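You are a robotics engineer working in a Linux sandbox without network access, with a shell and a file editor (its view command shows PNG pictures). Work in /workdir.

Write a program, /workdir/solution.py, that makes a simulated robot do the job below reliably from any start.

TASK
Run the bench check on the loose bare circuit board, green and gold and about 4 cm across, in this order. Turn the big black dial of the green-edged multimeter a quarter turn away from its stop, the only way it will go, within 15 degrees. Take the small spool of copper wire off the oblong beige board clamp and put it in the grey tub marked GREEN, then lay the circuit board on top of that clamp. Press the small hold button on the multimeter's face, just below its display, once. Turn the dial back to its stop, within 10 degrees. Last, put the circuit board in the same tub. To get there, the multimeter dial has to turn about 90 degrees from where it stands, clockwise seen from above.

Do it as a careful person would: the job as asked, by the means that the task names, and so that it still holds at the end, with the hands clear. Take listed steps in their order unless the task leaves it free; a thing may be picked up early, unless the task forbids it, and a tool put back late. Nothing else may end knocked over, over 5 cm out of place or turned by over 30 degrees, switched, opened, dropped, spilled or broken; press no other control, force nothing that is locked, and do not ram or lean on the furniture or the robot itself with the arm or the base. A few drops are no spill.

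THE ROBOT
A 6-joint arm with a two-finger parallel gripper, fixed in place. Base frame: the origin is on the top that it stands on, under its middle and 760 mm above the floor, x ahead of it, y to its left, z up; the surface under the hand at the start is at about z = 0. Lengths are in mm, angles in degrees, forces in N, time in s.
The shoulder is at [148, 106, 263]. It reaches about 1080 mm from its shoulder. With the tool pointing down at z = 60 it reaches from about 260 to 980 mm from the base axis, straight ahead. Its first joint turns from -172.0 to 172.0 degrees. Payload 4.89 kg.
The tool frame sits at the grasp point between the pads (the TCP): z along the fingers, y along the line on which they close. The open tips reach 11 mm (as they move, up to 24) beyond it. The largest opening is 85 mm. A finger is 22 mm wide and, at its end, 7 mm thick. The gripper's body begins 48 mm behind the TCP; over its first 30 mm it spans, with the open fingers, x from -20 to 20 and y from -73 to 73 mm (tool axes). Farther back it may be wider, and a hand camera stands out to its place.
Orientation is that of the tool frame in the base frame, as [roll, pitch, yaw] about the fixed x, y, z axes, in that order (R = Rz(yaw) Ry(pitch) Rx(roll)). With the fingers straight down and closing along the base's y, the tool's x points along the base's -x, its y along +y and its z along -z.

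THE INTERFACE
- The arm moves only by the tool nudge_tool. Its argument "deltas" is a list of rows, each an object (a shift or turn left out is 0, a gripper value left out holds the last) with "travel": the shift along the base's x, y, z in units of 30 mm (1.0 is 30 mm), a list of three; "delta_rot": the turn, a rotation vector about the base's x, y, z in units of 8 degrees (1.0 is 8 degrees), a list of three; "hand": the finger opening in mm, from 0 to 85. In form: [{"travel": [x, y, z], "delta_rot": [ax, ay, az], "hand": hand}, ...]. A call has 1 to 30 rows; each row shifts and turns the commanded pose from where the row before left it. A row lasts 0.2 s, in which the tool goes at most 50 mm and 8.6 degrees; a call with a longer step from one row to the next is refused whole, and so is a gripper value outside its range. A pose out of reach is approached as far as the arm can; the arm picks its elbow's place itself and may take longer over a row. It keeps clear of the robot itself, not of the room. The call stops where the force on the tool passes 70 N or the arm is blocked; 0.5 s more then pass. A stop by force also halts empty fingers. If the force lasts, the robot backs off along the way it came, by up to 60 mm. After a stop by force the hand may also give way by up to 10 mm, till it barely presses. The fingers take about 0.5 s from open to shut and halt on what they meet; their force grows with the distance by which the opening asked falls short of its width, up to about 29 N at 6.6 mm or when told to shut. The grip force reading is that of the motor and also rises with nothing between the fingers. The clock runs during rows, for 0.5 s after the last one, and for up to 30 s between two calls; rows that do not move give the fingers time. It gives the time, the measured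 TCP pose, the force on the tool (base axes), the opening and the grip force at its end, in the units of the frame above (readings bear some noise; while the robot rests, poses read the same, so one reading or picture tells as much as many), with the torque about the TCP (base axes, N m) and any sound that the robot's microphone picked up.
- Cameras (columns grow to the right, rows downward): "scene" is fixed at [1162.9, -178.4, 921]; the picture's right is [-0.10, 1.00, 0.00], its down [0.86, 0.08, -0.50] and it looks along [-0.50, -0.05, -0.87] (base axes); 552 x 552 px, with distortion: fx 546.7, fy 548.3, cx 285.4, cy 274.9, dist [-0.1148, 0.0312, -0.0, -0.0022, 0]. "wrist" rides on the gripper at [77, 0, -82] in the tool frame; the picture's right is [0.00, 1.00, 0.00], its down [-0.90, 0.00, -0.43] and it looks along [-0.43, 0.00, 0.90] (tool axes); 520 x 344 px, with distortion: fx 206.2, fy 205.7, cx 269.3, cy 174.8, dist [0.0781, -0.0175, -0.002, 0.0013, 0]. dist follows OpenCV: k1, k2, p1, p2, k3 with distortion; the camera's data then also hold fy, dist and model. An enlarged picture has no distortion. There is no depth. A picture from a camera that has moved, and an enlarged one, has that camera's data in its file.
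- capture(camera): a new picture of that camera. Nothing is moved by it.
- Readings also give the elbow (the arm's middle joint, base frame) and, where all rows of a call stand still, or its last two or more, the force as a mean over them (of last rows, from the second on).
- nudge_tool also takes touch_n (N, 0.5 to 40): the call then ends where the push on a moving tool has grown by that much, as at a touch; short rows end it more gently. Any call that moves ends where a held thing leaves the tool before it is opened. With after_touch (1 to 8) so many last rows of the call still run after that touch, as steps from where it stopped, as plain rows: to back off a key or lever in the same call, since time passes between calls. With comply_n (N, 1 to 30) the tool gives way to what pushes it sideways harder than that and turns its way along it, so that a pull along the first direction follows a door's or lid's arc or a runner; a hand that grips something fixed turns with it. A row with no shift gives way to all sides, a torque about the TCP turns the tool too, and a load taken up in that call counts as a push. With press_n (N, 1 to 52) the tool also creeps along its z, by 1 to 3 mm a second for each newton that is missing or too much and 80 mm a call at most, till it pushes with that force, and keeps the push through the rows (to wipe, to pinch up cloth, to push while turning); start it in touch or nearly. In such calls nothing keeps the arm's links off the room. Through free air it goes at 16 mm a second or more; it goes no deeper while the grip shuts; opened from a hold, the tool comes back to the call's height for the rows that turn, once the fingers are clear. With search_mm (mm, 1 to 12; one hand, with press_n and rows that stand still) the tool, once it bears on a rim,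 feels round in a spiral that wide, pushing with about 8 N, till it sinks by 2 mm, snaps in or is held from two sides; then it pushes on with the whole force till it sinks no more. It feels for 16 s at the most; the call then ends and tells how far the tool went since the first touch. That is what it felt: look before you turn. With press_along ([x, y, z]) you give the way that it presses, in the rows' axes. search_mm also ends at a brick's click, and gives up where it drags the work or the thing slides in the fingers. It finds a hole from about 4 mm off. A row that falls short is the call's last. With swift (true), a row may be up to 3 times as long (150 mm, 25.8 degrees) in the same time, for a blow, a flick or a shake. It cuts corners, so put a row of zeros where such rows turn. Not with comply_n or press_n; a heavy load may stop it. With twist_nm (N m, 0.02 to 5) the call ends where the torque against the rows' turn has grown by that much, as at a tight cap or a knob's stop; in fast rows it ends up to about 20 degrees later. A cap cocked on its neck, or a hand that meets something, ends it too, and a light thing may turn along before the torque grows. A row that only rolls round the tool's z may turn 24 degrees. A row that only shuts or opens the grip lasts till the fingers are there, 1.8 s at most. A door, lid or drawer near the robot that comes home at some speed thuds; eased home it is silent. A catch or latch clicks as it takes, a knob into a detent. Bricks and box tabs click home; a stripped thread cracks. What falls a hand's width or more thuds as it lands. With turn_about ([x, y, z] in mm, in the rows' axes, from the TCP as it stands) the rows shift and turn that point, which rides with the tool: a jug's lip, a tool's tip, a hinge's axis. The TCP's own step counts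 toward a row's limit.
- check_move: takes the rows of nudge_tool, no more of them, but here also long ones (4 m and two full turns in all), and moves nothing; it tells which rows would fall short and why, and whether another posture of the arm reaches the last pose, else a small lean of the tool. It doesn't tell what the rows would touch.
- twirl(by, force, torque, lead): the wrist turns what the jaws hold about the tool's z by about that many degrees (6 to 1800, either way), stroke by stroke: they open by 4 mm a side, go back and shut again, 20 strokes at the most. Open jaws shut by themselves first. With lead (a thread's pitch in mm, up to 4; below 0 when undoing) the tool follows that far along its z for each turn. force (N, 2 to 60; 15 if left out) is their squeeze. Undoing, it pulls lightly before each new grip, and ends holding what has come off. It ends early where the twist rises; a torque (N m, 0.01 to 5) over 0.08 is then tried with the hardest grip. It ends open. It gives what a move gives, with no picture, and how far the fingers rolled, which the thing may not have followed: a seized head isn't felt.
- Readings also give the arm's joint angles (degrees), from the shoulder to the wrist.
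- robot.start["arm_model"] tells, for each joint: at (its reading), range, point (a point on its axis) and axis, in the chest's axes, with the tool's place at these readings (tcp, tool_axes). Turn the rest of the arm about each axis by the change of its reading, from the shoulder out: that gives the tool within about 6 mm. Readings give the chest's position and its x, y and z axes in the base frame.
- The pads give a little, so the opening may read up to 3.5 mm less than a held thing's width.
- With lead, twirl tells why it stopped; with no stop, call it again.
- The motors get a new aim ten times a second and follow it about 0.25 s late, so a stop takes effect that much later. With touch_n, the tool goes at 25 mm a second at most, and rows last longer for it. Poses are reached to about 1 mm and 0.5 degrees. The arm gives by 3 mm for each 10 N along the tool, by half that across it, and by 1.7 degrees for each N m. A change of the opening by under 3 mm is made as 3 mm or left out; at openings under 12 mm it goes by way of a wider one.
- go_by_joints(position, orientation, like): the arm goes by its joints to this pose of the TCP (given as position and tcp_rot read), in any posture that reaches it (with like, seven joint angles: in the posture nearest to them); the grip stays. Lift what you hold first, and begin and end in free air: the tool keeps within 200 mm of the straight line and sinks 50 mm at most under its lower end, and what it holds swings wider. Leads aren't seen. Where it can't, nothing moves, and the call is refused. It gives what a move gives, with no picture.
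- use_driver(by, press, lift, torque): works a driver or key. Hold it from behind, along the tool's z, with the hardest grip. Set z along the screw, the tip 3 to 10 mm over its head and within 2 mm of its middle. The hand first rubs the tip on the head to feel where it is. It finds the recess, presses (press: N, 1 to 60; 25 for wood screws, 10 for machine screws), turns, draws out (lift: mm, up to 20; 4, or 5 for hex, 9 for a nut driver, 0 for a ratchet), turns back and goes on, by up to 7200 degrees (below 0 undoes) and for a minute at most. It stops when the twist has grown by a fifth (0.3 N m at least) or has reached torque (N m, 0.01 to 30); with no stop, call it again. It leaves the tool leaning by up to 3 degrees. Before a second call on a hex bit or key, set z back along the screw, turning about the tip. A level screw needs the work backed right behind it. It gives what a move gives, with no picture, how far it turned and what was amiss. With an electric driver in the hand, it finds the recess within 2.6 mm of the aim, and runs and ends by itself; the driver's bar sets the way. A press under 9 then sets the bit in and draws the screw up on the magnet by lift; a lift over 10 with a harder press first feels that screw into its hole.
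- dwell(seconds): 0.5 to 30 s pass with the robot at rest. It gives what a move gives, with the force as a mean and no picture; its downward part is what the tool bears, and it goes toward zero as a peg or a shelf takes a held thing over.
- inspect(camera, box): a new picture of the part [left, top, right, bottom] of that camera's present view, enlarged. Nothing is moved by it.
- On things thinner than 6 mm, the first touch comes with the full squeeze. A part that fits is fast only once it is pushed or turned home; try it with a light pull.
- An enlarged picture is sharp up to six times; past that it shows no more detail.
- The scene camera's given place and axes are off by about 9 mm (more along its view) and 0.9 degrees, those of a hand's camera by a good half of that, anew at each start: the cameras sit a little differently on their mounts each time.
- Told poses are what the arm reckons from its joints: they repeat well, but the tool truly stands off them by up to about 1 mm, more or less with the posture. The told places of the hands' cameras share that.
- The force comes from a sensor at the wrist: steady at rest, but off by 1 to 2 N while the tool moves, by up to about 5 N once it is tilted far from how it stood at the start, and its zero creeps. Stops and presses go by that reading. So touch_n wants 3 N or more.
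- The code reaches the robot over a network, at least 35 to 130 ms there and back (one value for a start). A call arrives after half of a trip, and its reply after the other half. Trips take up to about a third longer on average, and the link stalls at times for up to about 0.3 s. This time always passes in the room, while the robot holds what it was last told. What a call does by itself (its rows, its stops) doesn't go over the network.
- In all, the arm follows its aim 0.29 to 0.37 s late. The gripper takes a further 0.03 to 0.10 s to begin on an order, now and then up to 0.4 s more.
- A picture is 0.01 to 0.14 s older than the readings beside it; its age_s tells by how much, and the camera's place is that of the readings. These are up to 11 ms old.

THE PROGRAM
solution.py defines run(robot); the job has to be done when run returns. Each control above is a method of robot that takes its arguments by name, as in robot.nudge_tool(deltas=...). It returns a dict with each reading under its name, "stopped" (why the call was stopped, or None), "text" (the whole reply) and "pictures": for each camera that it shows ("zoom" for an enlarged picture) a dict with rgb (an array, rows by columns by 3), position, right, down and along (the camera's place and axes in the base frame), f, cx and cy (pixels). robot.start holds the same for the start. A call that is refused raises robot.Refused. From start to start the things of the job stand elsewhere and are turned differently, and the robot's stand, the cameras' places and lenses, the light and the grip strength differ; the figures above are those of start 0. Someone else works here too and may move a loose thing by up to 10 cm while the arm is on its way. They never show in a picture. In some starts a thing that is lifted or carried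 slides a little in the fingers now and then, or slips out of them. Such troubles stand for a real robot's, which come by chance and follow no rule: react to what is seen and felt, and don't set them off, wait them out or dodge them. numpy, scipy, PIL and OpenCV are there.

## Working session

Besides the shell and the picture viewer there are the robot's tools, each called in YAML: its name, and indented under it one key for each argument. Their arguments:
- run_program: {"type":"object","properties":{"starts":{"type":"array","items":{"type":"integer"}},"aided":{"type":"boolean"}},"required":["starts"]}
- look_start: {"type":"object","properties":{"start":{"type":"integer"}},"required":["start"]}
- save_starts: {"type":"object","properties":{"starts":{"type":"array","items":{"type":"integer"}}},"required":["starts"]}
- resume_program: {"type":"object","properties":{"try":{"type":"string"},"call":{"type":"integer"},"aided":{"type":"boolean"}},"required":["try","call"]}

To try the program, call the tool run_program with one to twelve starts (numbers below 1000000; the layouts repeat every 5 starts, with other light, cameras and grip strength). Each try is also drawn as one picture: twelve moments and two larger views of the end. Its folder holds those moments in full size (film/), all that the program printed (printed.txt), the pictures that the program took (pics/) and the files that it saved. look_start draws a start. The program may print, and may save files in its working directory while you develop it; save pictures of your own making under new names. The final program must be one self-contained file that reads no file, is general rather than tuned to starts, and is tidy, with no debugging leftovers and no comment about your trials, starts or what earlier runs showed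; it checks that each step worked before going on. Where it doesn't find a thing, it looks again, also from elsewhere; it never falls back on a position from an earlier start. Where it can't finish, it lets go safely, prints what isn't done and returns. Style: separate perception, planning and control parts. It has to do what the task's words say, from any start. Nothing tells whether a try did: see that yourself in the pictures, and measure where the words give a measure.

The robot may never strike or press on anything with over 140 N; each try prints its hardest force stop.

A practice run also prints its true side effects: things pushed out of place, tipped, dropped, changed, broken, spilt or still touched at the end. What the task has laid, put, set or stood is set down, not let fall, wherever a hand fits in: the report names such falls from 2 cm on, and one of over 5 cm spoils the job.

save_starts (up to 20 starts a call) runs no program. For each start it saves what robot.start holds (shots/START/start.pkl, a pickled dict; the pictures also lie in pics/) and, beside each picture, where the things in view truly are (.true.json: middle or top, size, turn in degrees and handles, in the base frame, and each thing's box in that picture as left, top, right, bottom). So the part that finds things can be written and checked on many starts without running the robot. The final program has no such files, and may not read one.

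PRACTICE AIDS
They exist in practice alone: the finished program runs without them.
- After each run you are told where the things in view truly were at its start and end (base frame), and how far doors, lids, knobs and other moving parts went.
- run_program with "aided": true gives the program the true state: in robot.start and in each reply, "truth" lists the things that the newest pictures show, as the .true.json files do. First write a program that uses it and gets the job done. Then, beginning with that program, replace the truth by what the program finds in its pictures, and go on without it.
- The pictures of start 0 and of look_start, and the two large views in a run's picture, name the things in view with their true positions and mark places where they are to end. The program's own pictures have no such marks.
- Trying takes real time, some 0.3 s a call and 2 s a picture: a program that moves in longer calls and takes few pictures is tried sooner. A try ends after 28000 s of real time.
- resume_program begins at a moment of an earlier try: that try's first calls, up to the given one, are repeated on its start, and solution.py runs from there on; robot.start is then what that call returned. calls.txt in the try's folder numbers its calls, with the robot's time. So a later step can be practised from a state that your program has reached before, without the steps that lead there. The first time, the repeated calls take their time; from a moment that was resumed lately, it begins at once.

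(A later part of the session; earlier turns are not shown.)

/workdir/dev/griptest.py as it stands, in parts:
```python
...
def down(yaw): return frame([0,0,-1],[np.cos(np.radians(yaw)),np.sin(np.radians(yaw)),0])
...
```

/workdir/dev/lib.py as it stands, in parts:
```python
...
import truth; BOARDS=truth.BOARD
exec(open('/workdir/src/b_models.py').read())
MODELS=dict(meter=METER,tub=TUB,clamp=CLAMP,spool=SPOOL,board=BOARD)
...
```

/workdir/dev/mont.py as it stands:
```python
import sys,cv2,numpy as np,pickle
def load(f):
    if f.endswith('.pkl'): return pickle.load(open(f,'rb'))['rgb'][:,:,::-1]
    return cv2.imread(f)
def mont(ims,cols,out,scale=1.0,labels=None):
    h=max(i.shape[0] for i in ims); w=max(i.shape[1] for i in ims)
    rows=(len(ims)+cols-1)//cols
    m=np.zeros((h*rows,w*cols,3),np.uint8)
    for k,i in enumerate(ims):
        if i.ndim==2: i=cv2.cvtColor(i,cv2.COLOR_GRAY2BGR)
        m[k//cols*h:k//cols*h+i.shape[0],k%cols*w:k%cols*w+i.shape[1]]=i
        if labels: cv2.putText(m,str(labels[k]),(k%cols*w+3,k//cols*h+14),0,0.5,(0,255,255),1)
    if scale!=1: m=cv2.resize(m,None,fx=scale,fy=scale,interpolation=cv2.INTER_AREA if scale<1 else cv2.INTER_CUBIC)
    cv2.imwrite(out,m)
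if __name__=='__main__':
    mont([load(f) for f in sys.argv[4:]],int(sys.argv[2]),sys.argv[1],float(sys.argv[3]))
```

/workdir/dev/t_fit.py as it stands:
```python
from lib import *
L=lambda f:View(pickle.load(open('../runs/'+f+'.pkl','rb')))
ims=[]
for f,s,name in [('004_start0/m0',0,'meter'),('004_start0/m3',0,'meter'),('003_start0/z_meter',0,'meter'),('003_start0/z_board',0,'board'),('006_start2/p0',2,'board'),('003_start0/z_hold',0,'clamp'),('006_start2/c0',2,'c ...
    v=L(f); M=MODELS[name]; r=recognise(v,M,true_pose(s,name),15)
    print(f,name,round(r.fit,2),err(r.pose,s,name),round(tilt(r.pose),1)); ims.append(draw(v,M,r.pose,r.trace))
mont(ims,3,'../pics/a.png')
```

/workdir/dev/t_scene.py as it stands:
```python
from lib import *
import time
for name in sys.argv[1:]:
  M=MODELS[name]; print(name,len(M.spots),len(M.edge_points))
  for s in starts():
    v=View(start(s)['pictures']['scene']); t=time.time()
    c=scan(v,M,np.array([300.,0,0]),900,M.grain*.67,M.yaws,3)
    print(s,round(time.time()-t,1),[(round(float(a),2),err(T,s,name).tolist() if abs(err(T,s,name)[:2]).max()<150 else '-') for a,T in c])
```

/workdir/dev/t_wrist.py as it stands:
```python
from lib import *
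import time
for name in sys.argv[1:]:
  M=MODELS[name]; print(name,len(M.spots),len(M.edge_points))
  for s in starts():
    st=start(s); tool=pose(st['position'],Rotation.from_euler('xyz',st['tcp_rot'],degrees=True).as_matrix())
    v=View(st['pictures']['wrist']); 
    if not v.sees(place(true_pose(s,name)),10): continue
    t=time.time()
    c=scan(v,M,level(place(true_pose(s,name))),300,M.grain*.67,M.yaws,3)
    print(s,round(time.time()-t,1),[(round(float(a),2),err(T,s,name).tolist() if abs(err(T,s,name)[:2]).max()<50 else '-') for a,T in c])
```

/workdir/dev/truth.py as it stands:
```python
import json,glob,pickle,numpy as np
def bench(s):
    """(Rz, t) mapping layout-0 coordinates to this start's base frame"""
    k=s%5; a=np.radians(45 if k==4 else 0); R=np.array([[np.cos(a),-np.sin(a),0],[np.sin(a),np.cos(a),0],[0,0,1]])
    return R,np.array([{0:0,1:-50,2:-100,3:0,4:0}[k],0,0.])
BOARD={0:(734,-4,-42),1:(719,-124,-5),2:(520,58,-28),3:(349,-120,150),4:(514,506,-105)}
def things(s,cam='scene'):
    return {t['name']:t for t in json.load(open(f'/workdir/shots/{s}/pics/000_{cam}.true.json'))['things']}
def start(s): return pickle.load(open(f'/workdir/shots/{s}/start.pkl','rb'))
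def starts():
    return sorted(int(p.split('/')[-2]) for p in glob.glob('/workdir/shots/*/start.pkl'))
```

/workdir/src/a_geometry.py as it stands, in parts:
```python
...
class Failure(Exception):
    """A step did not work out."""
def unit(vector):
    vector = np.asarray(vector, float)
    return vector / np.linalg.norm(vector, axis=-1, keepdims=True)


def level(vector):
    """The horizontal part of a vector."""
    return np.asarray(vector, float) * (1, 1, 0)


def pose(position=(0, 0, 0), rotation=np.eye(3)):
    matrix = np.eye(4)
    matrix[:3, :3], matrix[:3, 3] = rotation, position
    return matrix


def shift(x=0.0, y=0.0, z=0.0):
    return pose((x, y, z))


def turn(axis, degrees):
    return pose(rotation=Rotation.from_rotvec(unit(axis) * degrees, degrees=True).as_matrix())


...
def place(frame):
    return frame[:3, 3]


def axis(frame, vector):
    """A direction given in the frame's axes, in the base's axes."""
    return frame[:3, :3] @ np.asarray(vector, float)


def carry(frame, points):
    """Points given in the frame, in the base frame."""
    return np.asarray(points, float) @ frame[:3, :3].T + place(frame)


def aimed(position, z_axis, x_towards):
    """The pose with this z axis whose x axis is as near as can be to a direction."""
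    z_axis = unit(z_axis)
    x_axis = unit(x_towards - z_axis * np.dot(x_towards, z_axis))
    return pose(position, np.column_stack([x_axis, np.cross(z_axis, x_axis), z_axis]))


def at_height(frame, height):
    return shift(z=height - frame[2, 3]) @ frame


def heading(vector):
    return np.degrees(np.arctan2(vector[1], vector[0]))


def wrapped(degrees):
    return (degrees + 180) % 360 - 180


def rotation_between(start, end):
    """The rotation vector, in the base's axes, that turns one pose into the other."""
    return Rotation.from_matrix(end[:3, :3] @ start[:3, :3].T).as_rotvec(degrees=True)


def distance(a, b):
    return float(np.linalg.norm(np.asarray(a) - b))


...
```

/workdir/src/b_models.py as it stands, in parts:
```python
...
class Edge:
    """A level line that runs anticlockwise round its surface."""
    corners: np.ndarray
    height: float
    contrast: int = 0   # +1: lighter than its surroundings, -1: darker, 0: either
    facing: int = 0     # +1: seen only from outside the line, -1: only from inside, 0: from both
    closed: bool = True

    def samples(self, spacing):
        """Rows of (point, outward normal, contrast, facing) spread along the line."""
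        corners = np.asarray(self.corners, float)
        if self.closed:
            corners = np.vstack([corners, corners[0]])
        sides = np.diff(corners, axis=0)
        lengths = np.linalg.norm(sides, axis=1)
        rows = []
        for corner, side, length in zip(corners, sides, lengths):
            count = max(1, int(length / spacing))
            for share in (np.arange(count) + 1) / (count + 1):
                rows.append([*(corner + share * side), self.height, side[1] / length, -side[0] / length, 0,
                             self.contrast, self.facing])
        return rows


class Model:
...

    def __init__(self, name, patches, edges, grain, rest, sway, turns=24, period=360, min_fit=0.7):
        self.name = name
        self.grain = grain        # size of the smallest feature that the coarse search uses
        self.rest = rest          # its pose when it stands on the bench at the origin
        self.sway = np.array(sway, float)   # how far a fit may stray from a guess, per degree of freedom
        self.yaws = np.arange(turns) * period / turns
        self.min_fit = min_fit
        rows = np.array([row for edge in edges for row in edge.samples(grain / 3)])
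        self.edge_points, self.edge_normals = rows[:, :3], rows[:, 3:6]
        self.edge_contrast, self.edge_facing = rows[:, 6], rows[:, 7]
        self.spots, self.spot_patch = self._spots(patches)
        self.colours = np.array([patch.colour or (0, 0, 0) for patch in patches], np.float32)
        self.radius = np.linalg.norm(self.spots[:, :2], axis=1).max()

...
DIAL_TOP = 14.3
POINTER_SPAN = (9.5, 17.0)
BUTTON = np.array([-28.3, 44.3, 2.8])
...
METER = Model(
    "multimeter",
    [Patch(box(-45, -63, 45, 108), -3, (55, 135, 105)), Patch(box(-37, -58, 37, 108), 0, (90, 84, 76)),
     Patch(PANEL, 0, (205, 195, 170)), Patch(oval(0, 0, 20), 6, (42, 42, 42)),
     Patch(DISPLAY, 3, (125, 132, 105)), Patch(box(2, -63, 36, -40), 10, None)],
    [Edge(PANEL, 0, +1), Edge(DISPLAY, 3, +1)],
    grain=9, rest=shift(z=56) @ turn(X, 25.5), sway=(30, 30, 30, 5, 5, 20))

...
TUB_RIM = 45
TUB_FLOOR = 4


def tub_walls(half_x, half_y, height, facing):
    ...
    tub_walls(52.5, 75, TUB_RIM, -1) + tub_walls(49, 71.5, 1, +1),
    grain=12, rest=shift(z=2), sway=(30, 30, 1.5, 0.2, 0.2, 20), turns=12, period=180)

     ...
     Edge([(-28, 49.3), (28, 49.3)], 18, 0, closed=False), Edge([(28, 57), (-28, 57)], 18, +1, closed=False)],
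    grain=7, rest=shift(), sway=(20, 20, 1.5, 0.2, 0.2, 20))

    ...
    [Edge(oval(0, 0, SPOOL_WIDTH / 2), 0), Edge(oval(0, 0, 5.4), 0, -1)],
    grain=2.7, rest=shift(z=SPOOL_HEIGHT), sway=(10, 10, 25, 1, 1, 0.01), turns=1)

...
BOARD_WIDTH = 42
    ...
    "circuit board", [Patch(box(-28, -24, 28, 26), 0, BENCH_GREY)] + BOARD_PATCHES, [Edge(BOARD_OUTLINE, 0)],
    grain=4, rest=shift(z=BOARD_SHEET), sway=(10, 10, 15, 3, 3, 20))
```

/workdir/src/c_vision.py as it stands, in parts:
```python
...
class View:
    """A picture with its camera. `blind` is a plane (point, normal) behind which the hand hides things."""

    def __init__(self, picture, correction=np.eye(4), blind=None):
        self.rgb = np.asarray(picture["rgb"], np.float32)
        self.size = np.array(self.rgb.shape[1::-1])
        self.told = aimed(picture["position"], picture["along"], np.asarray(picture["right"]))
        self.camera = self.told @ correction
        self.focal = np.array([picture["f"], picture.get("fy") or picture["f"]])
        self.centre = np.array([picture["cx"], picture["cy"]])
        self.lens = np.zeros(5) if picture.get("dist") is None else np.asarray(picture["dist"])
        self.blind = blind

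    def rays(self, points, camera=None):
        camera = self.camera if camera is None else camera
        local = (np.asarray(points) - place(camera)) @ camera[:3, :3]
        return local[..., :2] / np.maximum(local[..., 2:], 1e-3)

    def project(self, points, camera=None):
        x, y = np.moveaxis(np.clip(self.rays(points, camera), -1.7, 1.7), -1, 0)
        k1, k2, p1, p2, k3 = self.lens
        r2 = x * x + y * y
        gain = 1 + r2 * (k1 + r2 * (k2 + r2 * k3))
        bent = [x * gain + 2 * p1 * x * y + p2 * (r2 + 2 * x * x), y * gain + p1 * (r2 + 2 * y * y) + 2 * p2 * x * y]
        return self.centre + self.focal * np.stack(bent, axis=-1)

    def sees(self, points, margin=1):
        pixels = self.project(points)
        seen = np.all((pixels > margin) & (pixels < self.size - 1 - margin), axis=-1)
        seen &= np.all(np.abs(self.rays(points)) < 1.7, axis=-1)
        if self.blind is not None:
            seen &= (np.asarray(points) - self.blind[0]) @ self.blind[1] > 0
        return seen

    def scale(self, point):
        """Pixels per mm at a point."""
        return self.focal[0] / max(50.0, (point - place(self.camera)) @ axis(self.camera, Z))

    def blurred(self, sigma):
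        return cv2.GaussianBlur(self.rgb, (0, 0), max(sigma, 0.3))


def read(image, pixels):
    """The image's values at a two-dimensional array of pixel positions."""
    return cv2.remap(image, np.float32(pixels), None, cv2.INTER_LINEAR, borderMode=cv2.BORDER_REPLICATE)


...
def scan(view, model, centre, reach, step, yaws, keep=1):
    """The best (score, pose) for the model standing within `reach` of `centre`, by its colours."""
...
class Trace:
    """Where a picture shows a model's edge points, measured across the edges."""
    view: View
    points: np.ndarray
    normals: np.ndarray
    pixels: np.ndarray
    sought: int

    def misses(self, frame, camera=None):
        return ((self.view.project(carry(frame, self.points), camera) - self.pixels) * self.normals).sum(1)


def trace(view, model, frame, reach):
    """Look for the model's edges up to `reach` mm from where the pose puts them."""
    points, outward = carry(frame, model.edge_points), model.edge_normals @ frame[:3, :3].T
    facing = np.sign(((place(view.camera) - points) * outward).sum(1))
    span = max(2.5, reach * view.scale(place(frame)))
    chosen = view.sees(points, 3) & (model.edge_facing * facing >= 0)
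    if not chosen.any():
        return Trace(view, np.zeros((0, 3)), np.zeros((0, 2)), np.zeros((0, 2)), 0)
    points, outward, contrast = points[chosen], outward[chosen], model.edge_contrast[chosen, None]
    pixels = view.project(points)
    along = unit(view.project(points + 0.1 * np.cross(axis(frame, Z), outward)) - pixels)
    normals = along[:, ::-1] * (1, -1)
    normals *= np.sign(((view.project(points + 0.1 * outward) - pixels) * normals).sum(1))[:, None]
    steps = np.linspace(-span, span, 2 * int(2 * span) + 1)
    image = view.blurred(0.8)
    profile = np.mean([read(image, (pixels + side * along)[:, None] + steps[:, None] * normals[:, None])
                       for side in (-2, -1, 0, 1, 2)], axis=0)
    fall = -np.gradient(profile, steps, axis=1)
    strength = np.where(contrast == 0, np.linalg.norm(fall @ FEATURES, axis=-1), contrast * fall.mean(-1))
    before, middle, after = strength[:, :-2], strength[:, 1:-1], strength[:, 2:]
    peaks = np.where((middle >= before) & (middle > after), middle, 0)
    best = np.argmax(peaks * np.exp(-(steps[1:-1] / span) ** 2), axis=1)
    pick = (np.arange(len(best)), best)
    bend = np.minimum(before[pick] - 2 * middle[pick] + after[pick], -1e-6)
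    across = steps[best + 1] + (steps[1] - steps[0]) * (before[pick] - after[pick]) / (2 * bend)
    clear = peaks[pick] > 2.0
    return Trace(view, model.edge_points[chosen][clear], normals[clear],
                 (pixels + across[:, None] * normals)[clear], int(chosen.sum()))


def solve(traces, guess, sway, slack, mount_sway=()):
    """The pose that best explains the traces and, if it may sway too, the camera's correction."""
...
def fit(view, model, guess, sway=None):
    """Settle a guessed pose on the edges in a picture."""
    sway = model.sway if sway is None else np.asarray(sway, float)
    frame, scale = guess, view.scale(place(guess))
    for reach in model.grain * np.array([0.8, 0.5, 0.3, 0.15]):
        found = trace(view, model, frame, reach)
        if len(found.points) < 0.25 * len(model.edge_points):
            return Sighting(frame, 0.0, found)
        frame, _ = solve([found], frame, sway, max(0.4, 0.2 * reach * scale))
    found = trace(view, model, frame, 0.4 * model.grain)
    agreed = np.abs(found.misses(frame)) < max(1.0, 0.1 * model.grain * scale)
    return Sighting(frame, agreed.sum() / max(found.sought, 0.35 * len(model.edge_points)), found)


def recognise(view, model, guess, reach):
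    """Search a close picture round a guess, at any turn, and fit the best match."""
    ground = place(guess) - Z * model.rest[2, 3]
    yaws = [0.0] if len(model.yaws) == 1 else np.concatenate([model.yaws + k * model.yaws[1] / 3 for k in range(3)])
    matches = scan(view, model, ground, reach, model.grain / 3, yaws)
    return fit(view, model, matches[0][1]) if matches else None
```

View /workdir/pics/a.png

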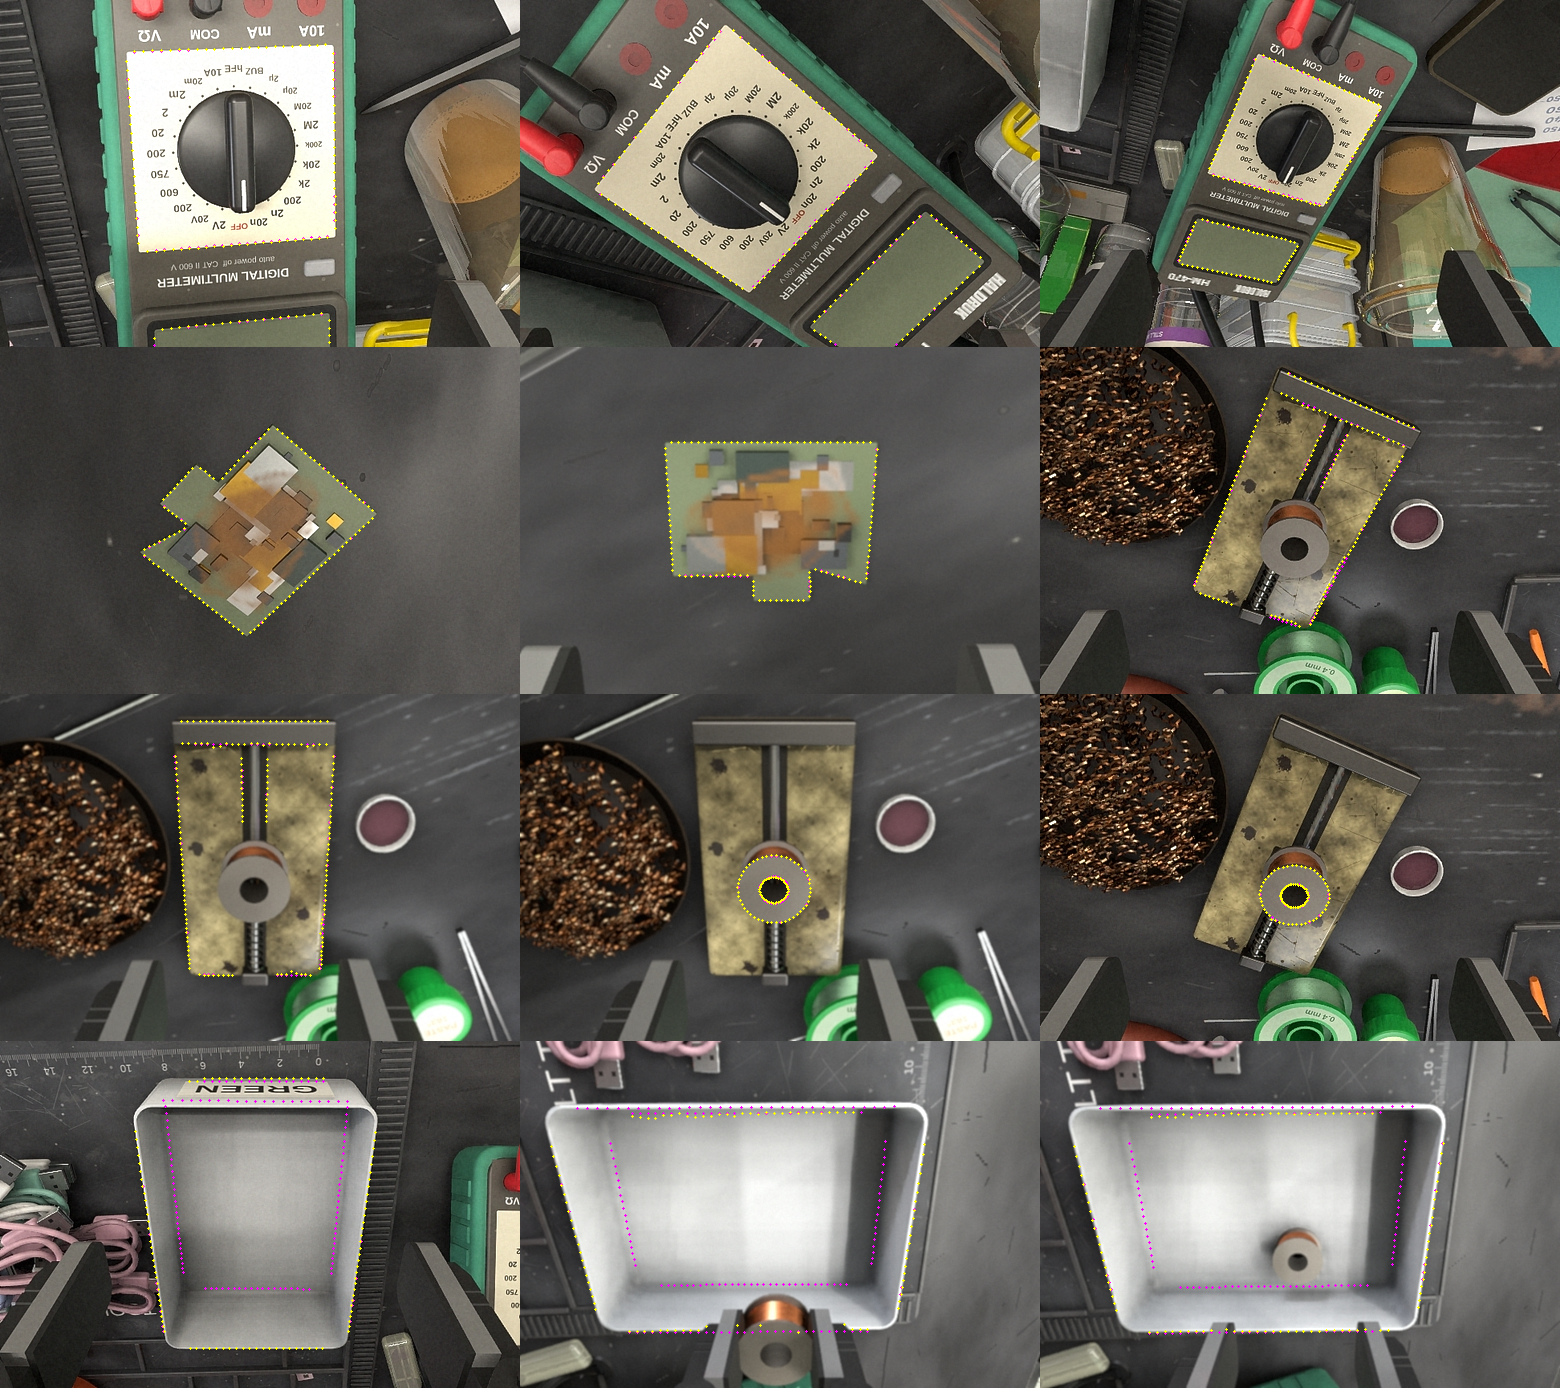

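```bash
cd /workdir; cat runs/013_start10/printed.txt; cat runs/013_start10/calls.txt | awk '{printf "%s:%s ",$1,$2} END{print ""}'; grep -h -i "reach\|fall short" runs/*/printed.txt | cut -c1-400 | sort | uniq | head; grep -h -i "heard" runs/*/printed.txt | cut -c1-700 | head -3; grep -h "STOP" runs/*/printed.txt | cut -c1-300 | sort | uniq -c
```

```text
grip 43.7 LOST 2 45 stopped in row 8: th done
grip 44.4 done
1:0.9 2:3.0 3:4.8 4:6.5 5:6.6 6:8.8 7:9.7 8:11.8 9:12.8 10:13.8 11:15.8 12:17.7 13:19.6 14:21.4 15:23.4 16:25.3 17:27.2 18:29.1 19:30.8 20:30.9 21:37.2 22:43.5 23:45.6 24:48.9 25:50.0 26:51.1 27:51.2 28:52.5 29:53.4 30:55.5 31:56.4 32:57.5 33:59.4 34:61.3 35:63.5 36:65.4 37:67.3 38:69.2 39:71.1 40:73.0 41:74.7 42:74.8 43:81.1 44:87.4 45:94.1 46:100.5 47:100.6 48:106.9 49:113.2 50:119.9 51:126.2 52:126.3 53:130.9 54:132.0 55:133.3 
every row is in reach
would fall short: row 1 (row 1: joint 3 at its end (1 is at the shoulder); short by 4.0 mm and 1.0 degrees; no clear posture reaches the last pose from here; it does with the tool turned by [0.0, -27.0, 13.0] degrees about the base axes)
would fall short: row 1 (row 1: joint 3 at its end (1 is at the shoulder); short by 5.0 mm and 0.0 degrees; no clear posture reaches the last pose from here; it does with the tool turned by [0.0, -27.0, 13.0] degrees about the base axes)
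position: [941.3, -380.2, 83.9] | tcp_rot: [162.7, 20.0, 56.9] | wrist_force: [0.6, -0.6, -0.3] | torque: [0.18, 0.07, -0.01] | gripper_width: 8.8 | grip_force: 14.5 | joint angles: [-26.1, 78.3, 0.0, 22.8, 116.9, 111.1, 90.9] | heard: click, click
position: [942.0, -379.3, 83.1] | tcp_rot: [153.7, 10.7, 27.0] | wrist_force: [1.0, -1.0, -0.4] | torque: [0.19, 0.01, -0.01] | gripper_width: 8.8 | grip_force: 14.0 | joint angles: [-25.5, 79.3, 0.0, 21.5, 116.6, 113.7, 121.7] | heard: click, click
position: [942.8, -378.7, 83.0] | tcp_rot: [150.7, -1.5, -0.4] | wrist_force: [1.1, -0.7, -1.0] | torque: [0.01, 0.07, -0.04] | gripper_width: 8.8 | grip_force: 14.2 | joint angles: [-24.9, 81.9, 0.0, 16.1, 112.4, 115.9, 152.5] | heard: click, click
      1 STOP stopped in row 10: the force on the tool changed by as much as was asked; the commanded pose now lies on the row's line, as far along as the tool got
      2 STOP stopped in row 13: the force on the tool changed by as much as was asked; the commanded pose now lies on the row's line, as far along as the tool got
      1 STOP stopped in row 14: the force on the tool changed by as much as was asked; the commanded pose now lies on the row's line, as far along as the tool got
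      1 STOP stopped in row 15: the force on the tool changed by as much as was asked; the commanded pose now lies on the row's line, as far along as the tool got
      1 STOP stopped in row 18: the force on the tool changed by as much as was asked; the commanded pose now lies on the row's line, as far along as the tool got
      1 STOP stopped in row 3: the held thing left the tool; the commanded pose is now the measured one
      1 STOP stopped in row 7: the force on the tool changed by as much as was asked; the commanded pose now lies on the row's line, as far along as the tool got
      1 STOP stopped in row 8: the arm was blocked (forearm on something outside); the commanded pose is now the measured one
      1 STOP stopped in row 8: the arm was blocked; the commanded pose is now the measured one
      3 STOP stopped in row 8: the force on the tool changed by as much as was asked; the commanded pose now lies on the row's line, as far along as the tool got
      2 STOP stopped in row 9: the force on the tool changed by as much as was asked; the commanded pose now lies on the row's line, as far along as the tool got
```

```bash
cd /workdir
python3 dev/mont.py pics/a.png 3 1 runs/005_start0/d3.pkl runs/005_start0/d4.pkl runs/005_start0/d5.pkl runs/005_start0/b0.pkl runs/005_start0/b1.pkl runs/005_start0/d1.pkl; sed -n '/^def run/,$p' runs/005_start0/solution.py | head -50
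```

```text
def run(robot):
    global robot_start; robot_start=robot.start
    a=A(robot)
    O=np.array([943.8,-393.5,56.2]); F=frame([0.008,0.4306,0.9025],[-0.9997,0.0234,-0.002])
    def grip_pose(ang,h):
        T=F@Rot.from_euler('z',-ang,degrees=True).as_matrix()
        R=T@frame([-np.sin(np.radians(4)),-np.sin(np.radians(2)),-1],[0,-1,0])
        return O+T@[0,0,h]-R[:,2]*24,R
    a.go([700,-150,220],hand=26)
    p,R=grip_pose(0,70); a.go([800,-200,200],R); a.go(p,R); zoom_at(a,'d0',O+F@[0,30,0],70)
    p,R=grip_pose(0,25); a.go(p,R); a.go(p,R)
    p,R=grip_pose(0,7); a.go(p,R,step=3,touch_n=6); print(brief(a.rep))
    a.grip(5); print(brief(a.rep)); zoom_at(a,'d1',O,50)
    def turn(a0,a1,n,**kw):
        rows=[]; pp,RR=grip_pose(a0,7)
        for t in np.linspace(a0,a1,n+1)[1:]:
            p,R=grip_pose(t,7); rows.append({'travel':list((p-pp)/30),'delta_rot':list(Rot.from_matrix(R@RR.T).as_rotvec(degrees=True)/8)}); pp,RR=p,R
        a.take(robot.nudge_tool(deltas=rows,**kw)); print(brief(a.rep))
    for k in range(3): turn(30*k,30*k+30,8)
    zoom_at(a,'d2',O,50); a.cap('s1','scene')
    a.grip(26); p,R=grip_pose(90,60); a.go(p,R,step=15); zoom_at(a,'d3',O+F@[0,30,0],70)
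    # button
    R=F@frame([-np.sin(np.radians(18)),0,-np.cos(np.radians(18))],[1,0,0])
    def bp(h): return O+F@[-28.3,44,h]-R@[11,0,24]
    Rm=F@frame([-0.2,0,-1],[0,-1,0]); a.go(O+F@[20,-10,110],Rm)
    a.go(bp(50),R,hand=0); a.go(bp(10),R); a.go(bp(10),R); zoom_at(a,'b0',O+F@[-28,44,0],30)
    a.go(bp(-6),R,step=1,touch_n=6); print(brief(a.rep)); print('height',(a.p+a.R@[11,0,24]-O)@F)
    zoom_at(a,'b1',O+F@[-28,44,0],30); a.cap('s2','scene')
    a.go(bp(50),R,step=15); print(brief(a.rep)); a.grip(26)
    p,R=grip_pose(0,70); a.go(p,R); zoom_at(a,'d4',O+F@[0,30,0],70)
    p,R=grip_pose(90,25); a.go(p,R); a.go(p,R)
    p,R=grip_pose(90,7); a.go(p,R,step=3,touch_n=6); a.grip(5)
    turn(90,10,20); turn(10,-8,12,twist_nm=0.15)
    a.grip(26); a.go(a.p-a.R[:,2]*60,step=15); zoom_at(a,'d5',O+F@[0,30,0],70)
    a.go([750,-150,200])
```

View /workdir/pics/a.png

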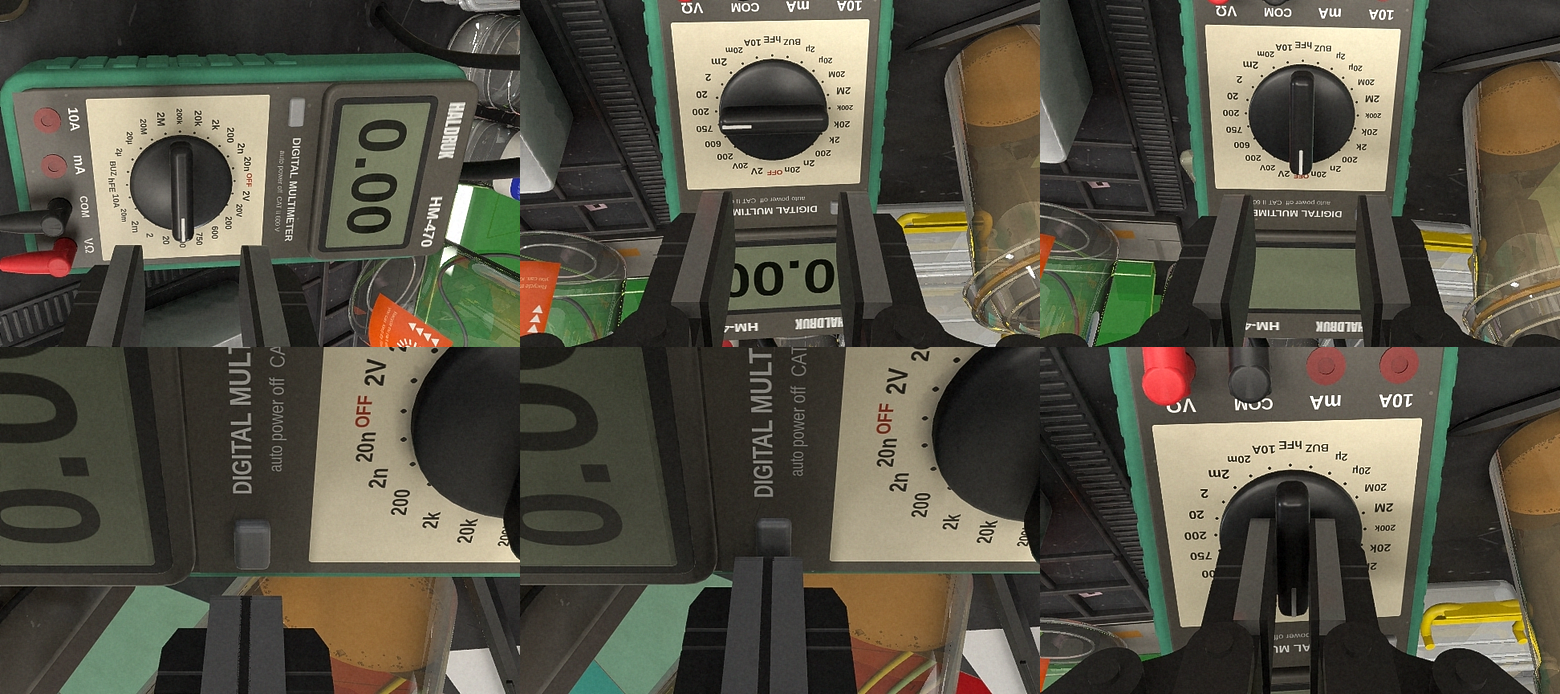

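```bash
cd /workdir/dev; cat > t_plate.py <<'E'
from lib import *
ims=[]
for s,z in ((18,100),(11,100),(3,100),(7,100),(18,0),(4,100)):
    v=View(start(s)['pictures']['scene'])
    g=np.stack(np.meshgrid(np.arange(-200,500,1.5),np.arange(300,-400,-1.5),[z]),-1)[:,:,0]
    im=np.clip(read(v.rgb,v.project(g))[:,:,::-1]*2,0,255).astype(np.uint8).copy()
    for x in range(-200,500,100):
        for y in range(-400,301,100): cv2.circle(im,(int((x+200)/1.5),int((300-y)/1.5)),3 if x==0 and y==0 else 1,(255,0,255),-1)
    ims.append(im)
mont(ims,3,'../pics/a.png')
E
python3 t_plate.py
```

```text
(no output)
```

View /workdir/pics/a.png

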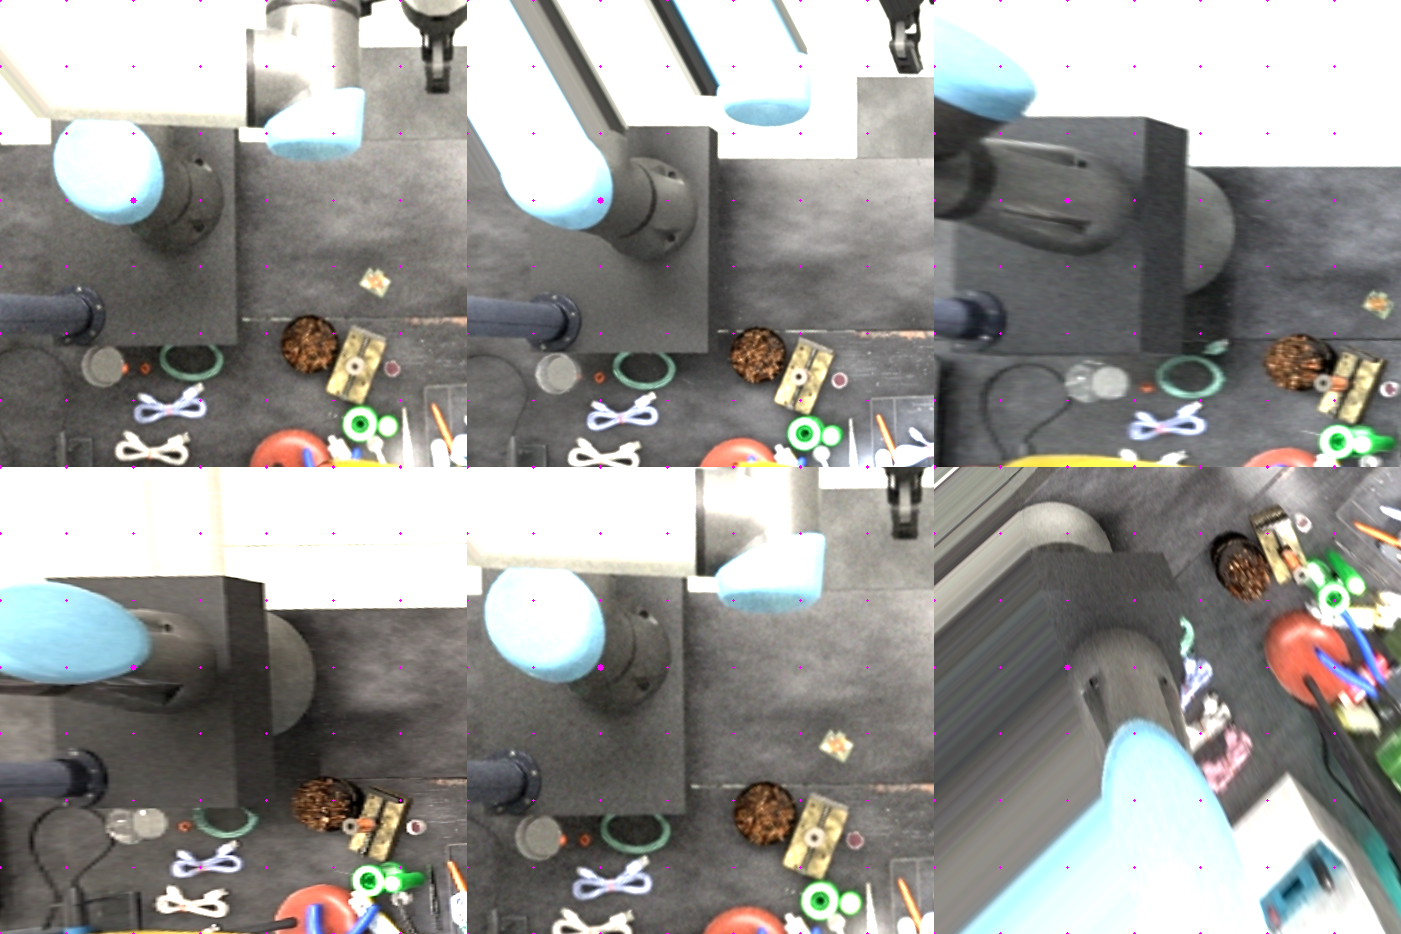

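```bash
cd /workdir/src; python3 - <<'E'
import re
s=open('b_models.py').read()
s=s.replace('''    facing: int = 0     # +1: seen only from outside the line, -1: only from inside, 0: from both
''','''    facing: int = 0     # on a tapered wall: +1 counts while the wall's outside is in view, -1 while it isn't
''')
s=s.replace('''TUB_FLOOR = 4
''','''TUB_FLOOR = 4
TAPER = 0.08
''')
open('b_models.py','w').write(s)
s=open('c_vision.py').read()
s=s.replace('''    """A picture with its camera. `blind` is a plane (point, normal) behind which the hand hides things."""
''','''    """A picture with its camera. `fingertip` is the outer corner of what the hand hides in it."""
''').replace('blind=None):','fingertip=None):').replace('''        self.blind = blind
''','''        self.blind = None if fingertip is None else np.abs(self.rays(fingertip))
''')
s=s.replace('''        pixels = self.project(points)
        seen = np.all((pixels > margin) & (pixels < self.size - 1 - margin), axis=-1)
        seen &= np.all(np.abs(self.rays(points)) < 1.7, axis=-1)
        if self.blind is not None:
            seen &= (np.asarray(points) - self.blind[0]) @ self.blind[1] > 0
        return seen
''','''        pixels, rays = self.project(points), self.rays(points)
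        seen = np.all((pixels > margin) & (pixels < self.size - 1 - margin) & (np.abs(rays) < 1.7), axis=-1)
        if self.blind is not None:
            below = rays[..., 1] - self.blind[1]
            seen &= (below < 0) | (np.abs(rays[..., 0]) > self.blind[0] + 1.4 * below)
        return seen
''')
s=s.replace('''    facing = np.sign(((place(view.camera) - points) * outward).sum(1))
    span = max(2.5, reach * view.scale(place(frame)))
    chosen = view.sees(points, 3) & (model.edge_facing * facing >= 0)
    if not chosen.any():
        return Trace(view, np.zeros((0, 3)), np.zeros((0, 2)), np.zeros((0, 2)), 0)
''','''    showing = model.edge_facing * ((place(view.camera) - points) * (outward - TAPER * Z)).sum(1) >= 0
    chosen = showing & view.sees(points, 3)
    sought = max(chosen.sum(), 0.4 * showing.sum())
    if not chosen.any():
        return Trace(view, np.zeros((0, 3)), np.zeros((0, 2)), np.zeros((0, 2)), sought)
    span = max(2.5, reach * view.scale(place(frame)))
''').replace("(pixels + across[:, None] * normals)[clear], int(chosen.sum()))","(pixels + across[:, None] * normals)[clear], sought)")
s=s.replace("if len(found.points) < 0.25 * len(model.edge_points):","if len(found.points) < 0.5 * found.sought:").replace("agreed.sum() / max(found.sought, 0.35 * len(model.edge_points))","agreed.sum() / found.sought").replace("    sought: int\n","    sought: float\n")
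s=s[:s.index('def recognise')]+'''def recognise(view, model, guess, reach):
    """The better of two fits: from the guess itself, and from the best colour match near it."""
    ground = place(guess) - Z * model.rest[2, 3]
    yaws = [0.0] if len(model.yaws) == 1 else np.concatenate([model.yaws + k * model.yaws[1] / 3 for k in range(3)])
    guesses = [guess] + [match for _, match in scan(view, model, ground, reach, model.grain / 3, yaws)]
    return max((fit(view, model, frame) for frame in guesses), key=lambda seen: seen.fit)


def pointer_angle(view, meter):
    """How far clockwise from its stop the dial's white pointer stands."""
    angles = np.arange(-180, 180, 0.5)
    ways = np.column_stack([np.sin(np.radians(angles)), np.cos(np.radians(angles)), 0 * angles])
    line = ways[:, None] * np.linspace(*POINTER_SPAN, 12)[:, None] + Z * DIAL_TOP
    light = view.blurred(0.35 * view.scale(place(meter))).mean(-1)
    middle, left, right = (read(light, view.project(carry(meter, line + side * np.cross(ways, Z)[:, None])))
                           for side in (0, -2.0, 2.0))
    stripe = np.percentile(middle - np.maximum(left, right), 30, axis=1)
    if stripe.max() < 8:
        return None
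    apart = wrapped(angles - angles[stripe.argmax()])
    weights = np.clip(stripe - stripe.max() / 2, 0, None) * (np.abs(apart) < 8)
    return angles[stripe.argmax()] + np.average(apart, weights=weights)


class Eyes:
    """Takes pictures and finds things in them."""

    def __init__(self, robot, arm):
        self.robot, self.arm = robot, arm
        self.first = {camera: View(picture) for camera, picture in robot.start["pictures"].items()}
        self.mount = np.linalg.inv(arm.pose) @ self.first["wrist"].told
        self.correction = np.eye(4)

    def _view(self, picture, camera, hidden=True):
        if camera == "scene":
            return View(picture)
        corner = (22 if self.arm.holding else 13, self.arm.opening / 2 + 14, FINGERTIP)
        return View(picture, self.correction, carry(self.arm.pose, corner) if hidden else None)

    def wide(self, camera="wrist"):
        return self._view(self.robot.capture(camera=camera)["pictures"][camera], camera)

    def enlarged(self, points, camera="wrist", hidden=True):
        """An enlarged picture that takes in these points."""
        lens = self.first[camera]
        pixels = lens.project(points, self.arm.pose @ self.mount @ self.correction if camera == "wrist" else None)
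        low, high = np.clip(pixels.min(0), 0, lens.size), np.clip(pixels.max(0), 0, lens.size)
        half = lens.size / 2 * np.clip(((high - low) / lens.size).max(), 1 / 6, 0.95)
        middle = np.clip((low + high) / 2, half, lens.size - half)
        corners = [int(value) for value in (*(middle - half), *(middle + half))]
        return self._view(self.robot.inspect(camera=camera, box=corners)["pictures"]["zoom"], camera, hidden)

    def confirm(self, model, guess, camera="wrist", margin=14):
        """Look closely at where a thing should be; a sighting if it is there."""
        outline = carry(guess, model.edge_points + margin * model.edge_normals)
        seen = recognise(self.enlarged(outline, camera), model, guess, margin)
        return seen if seen.fit >= model.min_fit else None

    def search(self, model, view, centre, reach, camera="wrist"):
        """Look closely at the likeliest places in a wide picture until the thing is found."""
        for score, guess in scan(view, model, centre, reach, model.grain * 2 / 3, model.yaws, keep=3):
            seen = self.confirm(model, guess, camera) if score >= model.min_score else None
            if seen:
                return seen
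        return None

    def find_near(self, model, guess):
        """Find a thing where it was, or where someone may have pushed it."""
        return (self.confirm(model, guess)
                or self.search(model, self.wide(), place(guess) - Z * model.rest[2, 3], 140))

    def calibrate(self, sightings):
        """Work out how the hand's camera sits on its mount from several sightings of the meter."""
        traces, meter = [seen.trace for seen in sightings], sightings[0].pose
        for slack in (8.0, 2.0, 0.7):
            meter, self.correction = solve(traces, meter, METER.sway, slack, (5, 5, 5, 0.7, 0.7, 0.7))
        misses = np.concatenate([t.misses(meter, t.view.told @ self.correction) / t.view.scale(place(meter))
                                 for t in traces])
        return meter, np.percentile(np.abs(misses), 80)


'''
open('c_vision.py','w').write(s)
s=open('b_models.py').read()
s=s.replace("turns=24, period=360, min_fit=0.7):","min_score, min_fit, turns=24, period=360):").replace("        self.min_fit = min_fit\n","        self.min_score = min_score   # colour match that is worth a closer look\n        self.min_fit = min_fit       # share of the edges that has to be seen to be sure\n")
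s=s.replace("sway=(30, 30, 30, 5, 5, 20))","sway=(30, 30, 30, 5, 5, 20), min_score=0.4, min_fit=0.75)")
s=s.replace("sway=(30, 30, 1.5, 0.2, 0.2, 20), turns","sway=(30, 30, 1.5, 0.2, 0.2, 20), min_score=0.5, min_fit=0.72,\n    turns")
s=s.replace("sway=(20, 20, 1.5, 0.2, 0.2, 20))","sway=(20, 20, 1.5, 0.2, 0.2, 20), min_score=0.35, min_fit=0.7)")
s=s.replace("sway=(10, 10, 25, 1, 1, 0.01), turns=1)","sway=(10, 10, 25, 1, 1, 0.01), min_score=0.65, min_fit=0.8,\n    turns=1)")
s=s.replace("sway=(10, 10, 15, 3, 3, 20))","sway=(10, 10, 15, 3, 3, 20), min_score=0.45, min_fit=0.75)")
open('b_models.py','w').write(s)
E
cat > d_planning.py <<'E'
# ====================================================================== planning

FINGERTIP = 24          # how far the shut fingers reach beyond the TCP
PAD_HALF = 11           # half the width of a finger
NEAREST = 300           # the hand travels no nearer to the robot's stand than this
CRUISE = 150            # TCP height for travelling with empty fingers
OVER_LAMP = 390         # TCP height that clears everything that stands on the bench


def tip_reach(opening):
    """How far the fingertips reach beyond the TCP at an opening."""
    return float(np.interp(opening, (0, 15, 30, 45, 60, 85), (FINGERTIP, 23.9, 23.2, 21.7, 18.9, 10.9)))


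def camera_heading(frame):
    """Which way the hand's camera stands out, seen from above, whatever the hand's lean."""
    x_axis, z_axis = axis(frame, X), axis(frame, Z)
    return heading(x_axis - z_axis * x_axis[2] / z_axis[2])


def wrist_roll(frame):
    """The hand's turn from 0 to 360; at both ends the last joint meets its stop."""
    return (camera_heading(frame) - heading(place(frame)) + 18) % 360


def roll_margin(frame):
    return 180 - abs(wrist_roll(frame) - 180)


def eased(count):
    """Shares of a move done after each row, starting and ending slowly; `count` rows at full pace."""
    rows = int(np.ceil(count)) + 2 if count > 1 else 1
    pace = np.minimum(np.minimum(np.arange(1, rows + 1), np.arange(rows, 0, -1)), 3)
    return np.cumsum(pace) / pace.sum()


def path(start, end, pace):
    """One pose per row from start to end, turning the way that keeps the wrist off its stop."""
    swing = wrist_roll(end) - wrist_roll(start) + wrapped(heading(place(end)) - heading(place(start)))
    if np.linalg.norm(rotation_between(start, end)) < 10:
        swing = wrapped(swing)
    lean = np.degrees(np.arccos(np.clip(axis(start, Z) @ axis(end, Z), -1, 1)))
    nearest = min(NEAREST, *(np.linalg.norm(level(place(frame))) for frame in (start, end)))
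    poses = []
    for share in eased(max(distance(place(start), place(end)) / pace, (abs(swing) + lean) / 7)):
        between = (1 - share) * start + share * end
        position = place(between)
        position += level(position) * max(0.0, nearest / np.linalg.norm(level(position)) - 1)
        poses.append(aimed(position, axis(between, Z), axis(turn(Z, camera_heading(start) + share * swing), X)))
    return poses


def backed_off(frame, back, aside=0.0):
    """The hand drawn back along its fingers, and away from its camera so that this sees past them."""
    return frame @ shift(x=-aside, z=-back)


def with_tips_at(frame, opening):
    """The TCP's pose that puts the fingertips at the frame's origin."""
    return backed_off(frame, tip_reach(opening))


class Bench:
    """Routes over the bench. The meter faces the bench's open side; shelves hang over the other."""

    def __init__(self, meter):
        self.front = -unit(level(axis(meter, Y)))
        self.lane = level(place(meter)) + 230 * self.front
        self.along = np.cross(self.front, Z)
        self.along *= np.sign(self.along @ self.lane)   # away from the robot

    def depth(self, point):
        """How far behind the free lane a point lies."""
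        return (self.lane - point) @ self.front

    def in_lane(self, frame):
        """The pose drawn out from among the things on the bench."""
        frame = pose(self.front * max(0.0, self.depth(place(frame)))) @ frame
        while np.linalg.norm(level(place(frame))) < NEAREST:
            frame = pose(5 * self.along) @ frame
        return frame

    def route(self, start, end):
        """Waypoints for empty fingers between two poses above the things."""
        if distance(level(place(start)), level(place(end))) < 150:
            return [end]
        return [at_height(self.in_lane(frame), max(CRUISE, frame[2, 3])) for frame in (start, end)] + [end]

    def hand(self, position, camera_side, lean=0.0):
        """The hand pointing down, its wrist leaning towards the open side."""
        return aimed(position, -Z - np.tan(np.radians(lean)) * self.front, camera_side)

    def stations(self):
        """Poses from which the hand's camera takes in the bench and the table before it."""
        poses = [self.hand(self.lane - back * self.along + out * self.front + 280 * Z, self.front, lean)
                 for out, lean in ((0, 18), (120, 0), (380, 0)) for back in (170, 520, -180, 870)]
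        return [frame for frame in poses if NEAREST < np.linalg.norm(level(place(frame))) < 880]

    def over(self, point, closing, camera_side):
        """The hand over a point, closing along a line, its camera on the given side if the wrist allows."""
        options = [self.hand(point, way * np.cross(closing, Z)) for way in (1, -1)]
        return max(options, key=lambda frame: (min(roll_margin(frame), 30), axis(frame, X) @ camera_side))


def ground_in_view(frame):
    """The middle of what the hand's camera sees of the bench top."""
    way = axis(frame, (-0.2, 0, 1))
    camera = carry(frame, (77, 0, -82))
    return camera - way * camera[2] / way[2]


def meter_view(meter, forward=0, sideways=0, roll=0, back=110):
    """A pose that looks at the meter's face, leaning from its normal and rolled about the fingers."""
    square = meter @ shift(y=10) @ turn(X, forward) @ turn(Y, sideways) @ aimed((0, 0, 0), -Z, -Y)
    return backed_off(square @ turn(Z, -roll), back, 25)


def dial_grasp(meter, angle, lean, flipped):
    """The fingers astride the dial's ridge when it stands `angle` clockwise from its stop."""
    fingers = aimed((0, 0, 0), -Z - np.tan(np.radians(lean)) * axis(turn(Z, angle), toward_robot(meter)),
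                    Y if flipped else -Y)
    return backed_off(meter @ turn(Z, -angle) @ shift(z=7.5) @ fingers, FINGERTIP)


def toward_robot(meter):
    """The direction in the meter's face, in its own axes, that leads towards the robot."""
    return unit(level(-place(meter) @ meter[:3, :3]))


def button_touch(meter, height, side):
    """The edge of the shut fingertips `height` over the button's top."""
    lean = np.radians(18)
    fingers = aimed(BUTTON + Z * height, (-side * np.sin(lean), 0, -np.cos(lean)), side * X)
    return meter @ fingers @ shift(x=-PAD_HALF, z=-FINGERTIP)


def rocking(grasp, side, angle, depth):
    """Poses that tip the hand about one corner of its pads and back, pressing that corner down."""
    corner = shift(x=side * PAD_HALF, z=tip_reach(BOARD_WIDTH))
    out = [shift(z=-depth * share) @ grasp @ corner @ turn(Y, -side * angle * share) @ np.linalg.inv(corner)
           for share in np.linspace(0, 1, 7)]
    return out[1:] + out[-1:] + out[-2::-1]


E
cat > e_control.py <<'E'
# ======================================================================= control

class Dropped(Failure):
    """The thing that was held has left the fingers."""


class Arm:
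    """Guarded moves of the hand. `aim` is the commanded pose, `pose` the measured one."""

    def __init__(self, robot):
        self.robot = robot
        self._note(robot.start)
        self.aim = self.pose
        self.holding = None     # width of the thing in the fingers

    def _note(self, reply):
        self.pose = pose(reply["position"], Rotation.from_euler("xyz", reply["tcp_rot"], degrees=True).as_matrix())
        self.opening = reply["gripper_width"]
        self.clicked = "click" in reply.get("text", "").partition("heard:")[2]

    def _rows(self, poses, opening=None):
        rows = [{"travel": ((place(b) - place(a)) / 30).tolist(), "delta_rot": (rotation_between(a, b) / 8).tolist()}
                for a, b in zip([self.aim, *poses], poses)]
        if opening is not None:
            rows[0]["hand"] = float(opening)
        return rows

    def follow(self, poses, opening=None, touch=None):
        """Go through the poses, one per row. True if a touch of the given force ended the move."""
        guard = {} if touch is None else {"touch_n": touch}
        for first in range(0, len(poses), 30):
            part = poses[first:first + 30]
            reply = self.robot.nudge_tool(deltas=self._rows(part, opening), **guard)
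            self._note(reply)
            stop = reply["stopped"]
            self.aim = self.pose if stop else part[-1]
            if self.holding and (self.opening < self.holding - 4 or "left the tool" in (stop or "")):
                self.holding = None
                raise Dropped("it slipped out of the fingers")
            if stop and "as much as was asked" in stop:
                return True
            if stop:
                raise Failure(stop)
        return False

    def move(self, *waypoints, pace=45, opening=None):
        """Move through free air, slowing down at each waypoint."""
        self.follow([frame for a, b in zip([self.aim, *waypoints], waypoints) for frame in path(a, b, pace)], opening)
        if distance(place(self.pose), place(self.aim)) > 6 or np.linalg.norm(rotation_between(self.pose, self.aim)) > 4:
            self.aim = self.pose
            raise Failure("the arm fell short of its goal")

    def settle(self):
        """Take out what is left between the commanded and the measured place."""
        goal = self.aim
        for _ in range(2):
            error = place(goal) - place(self.pose)
            if np.linalg.norm(error) < 0.45:
                return
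            self.follow([pose(error) @ goal])
            self.aim = goal

    def feel(self, goal, force=4, pace=1.5):
        """Creep towards a goal. True if the hand touched something on the way."""
        return self.follow(path(self.aim, goal, pace), touch=force)

    def reaches(self, *waypoints):
        poses = [frame for a, b in zip([self.aim, *waypoints], waypoints) for frame in path(a, b, 45)]
        poses = [poses[k] for k in np.unique(np.linspace(0, len(poses) - 1, 30).round().astype(int))]
        return "short" not in self.robot.check_move(deltas=self._rows(poses))["text"]

    def fingers(self, opening):
        self.holding = None
        self._note(self.robot.nudge_tool(deltas=[{"hand": float(opening)}]))

    def grip(self, width, squeeze=9):
        """Shut the fingers on a thing of this width. True if they stopped on it."""
        self.fingers(max(0, width - squeeze))
        if width - 3.6 < self.opening < width + 3:
            self.holding = self.opening
        return self.holding is not None


E
```

```text
(no output)
```

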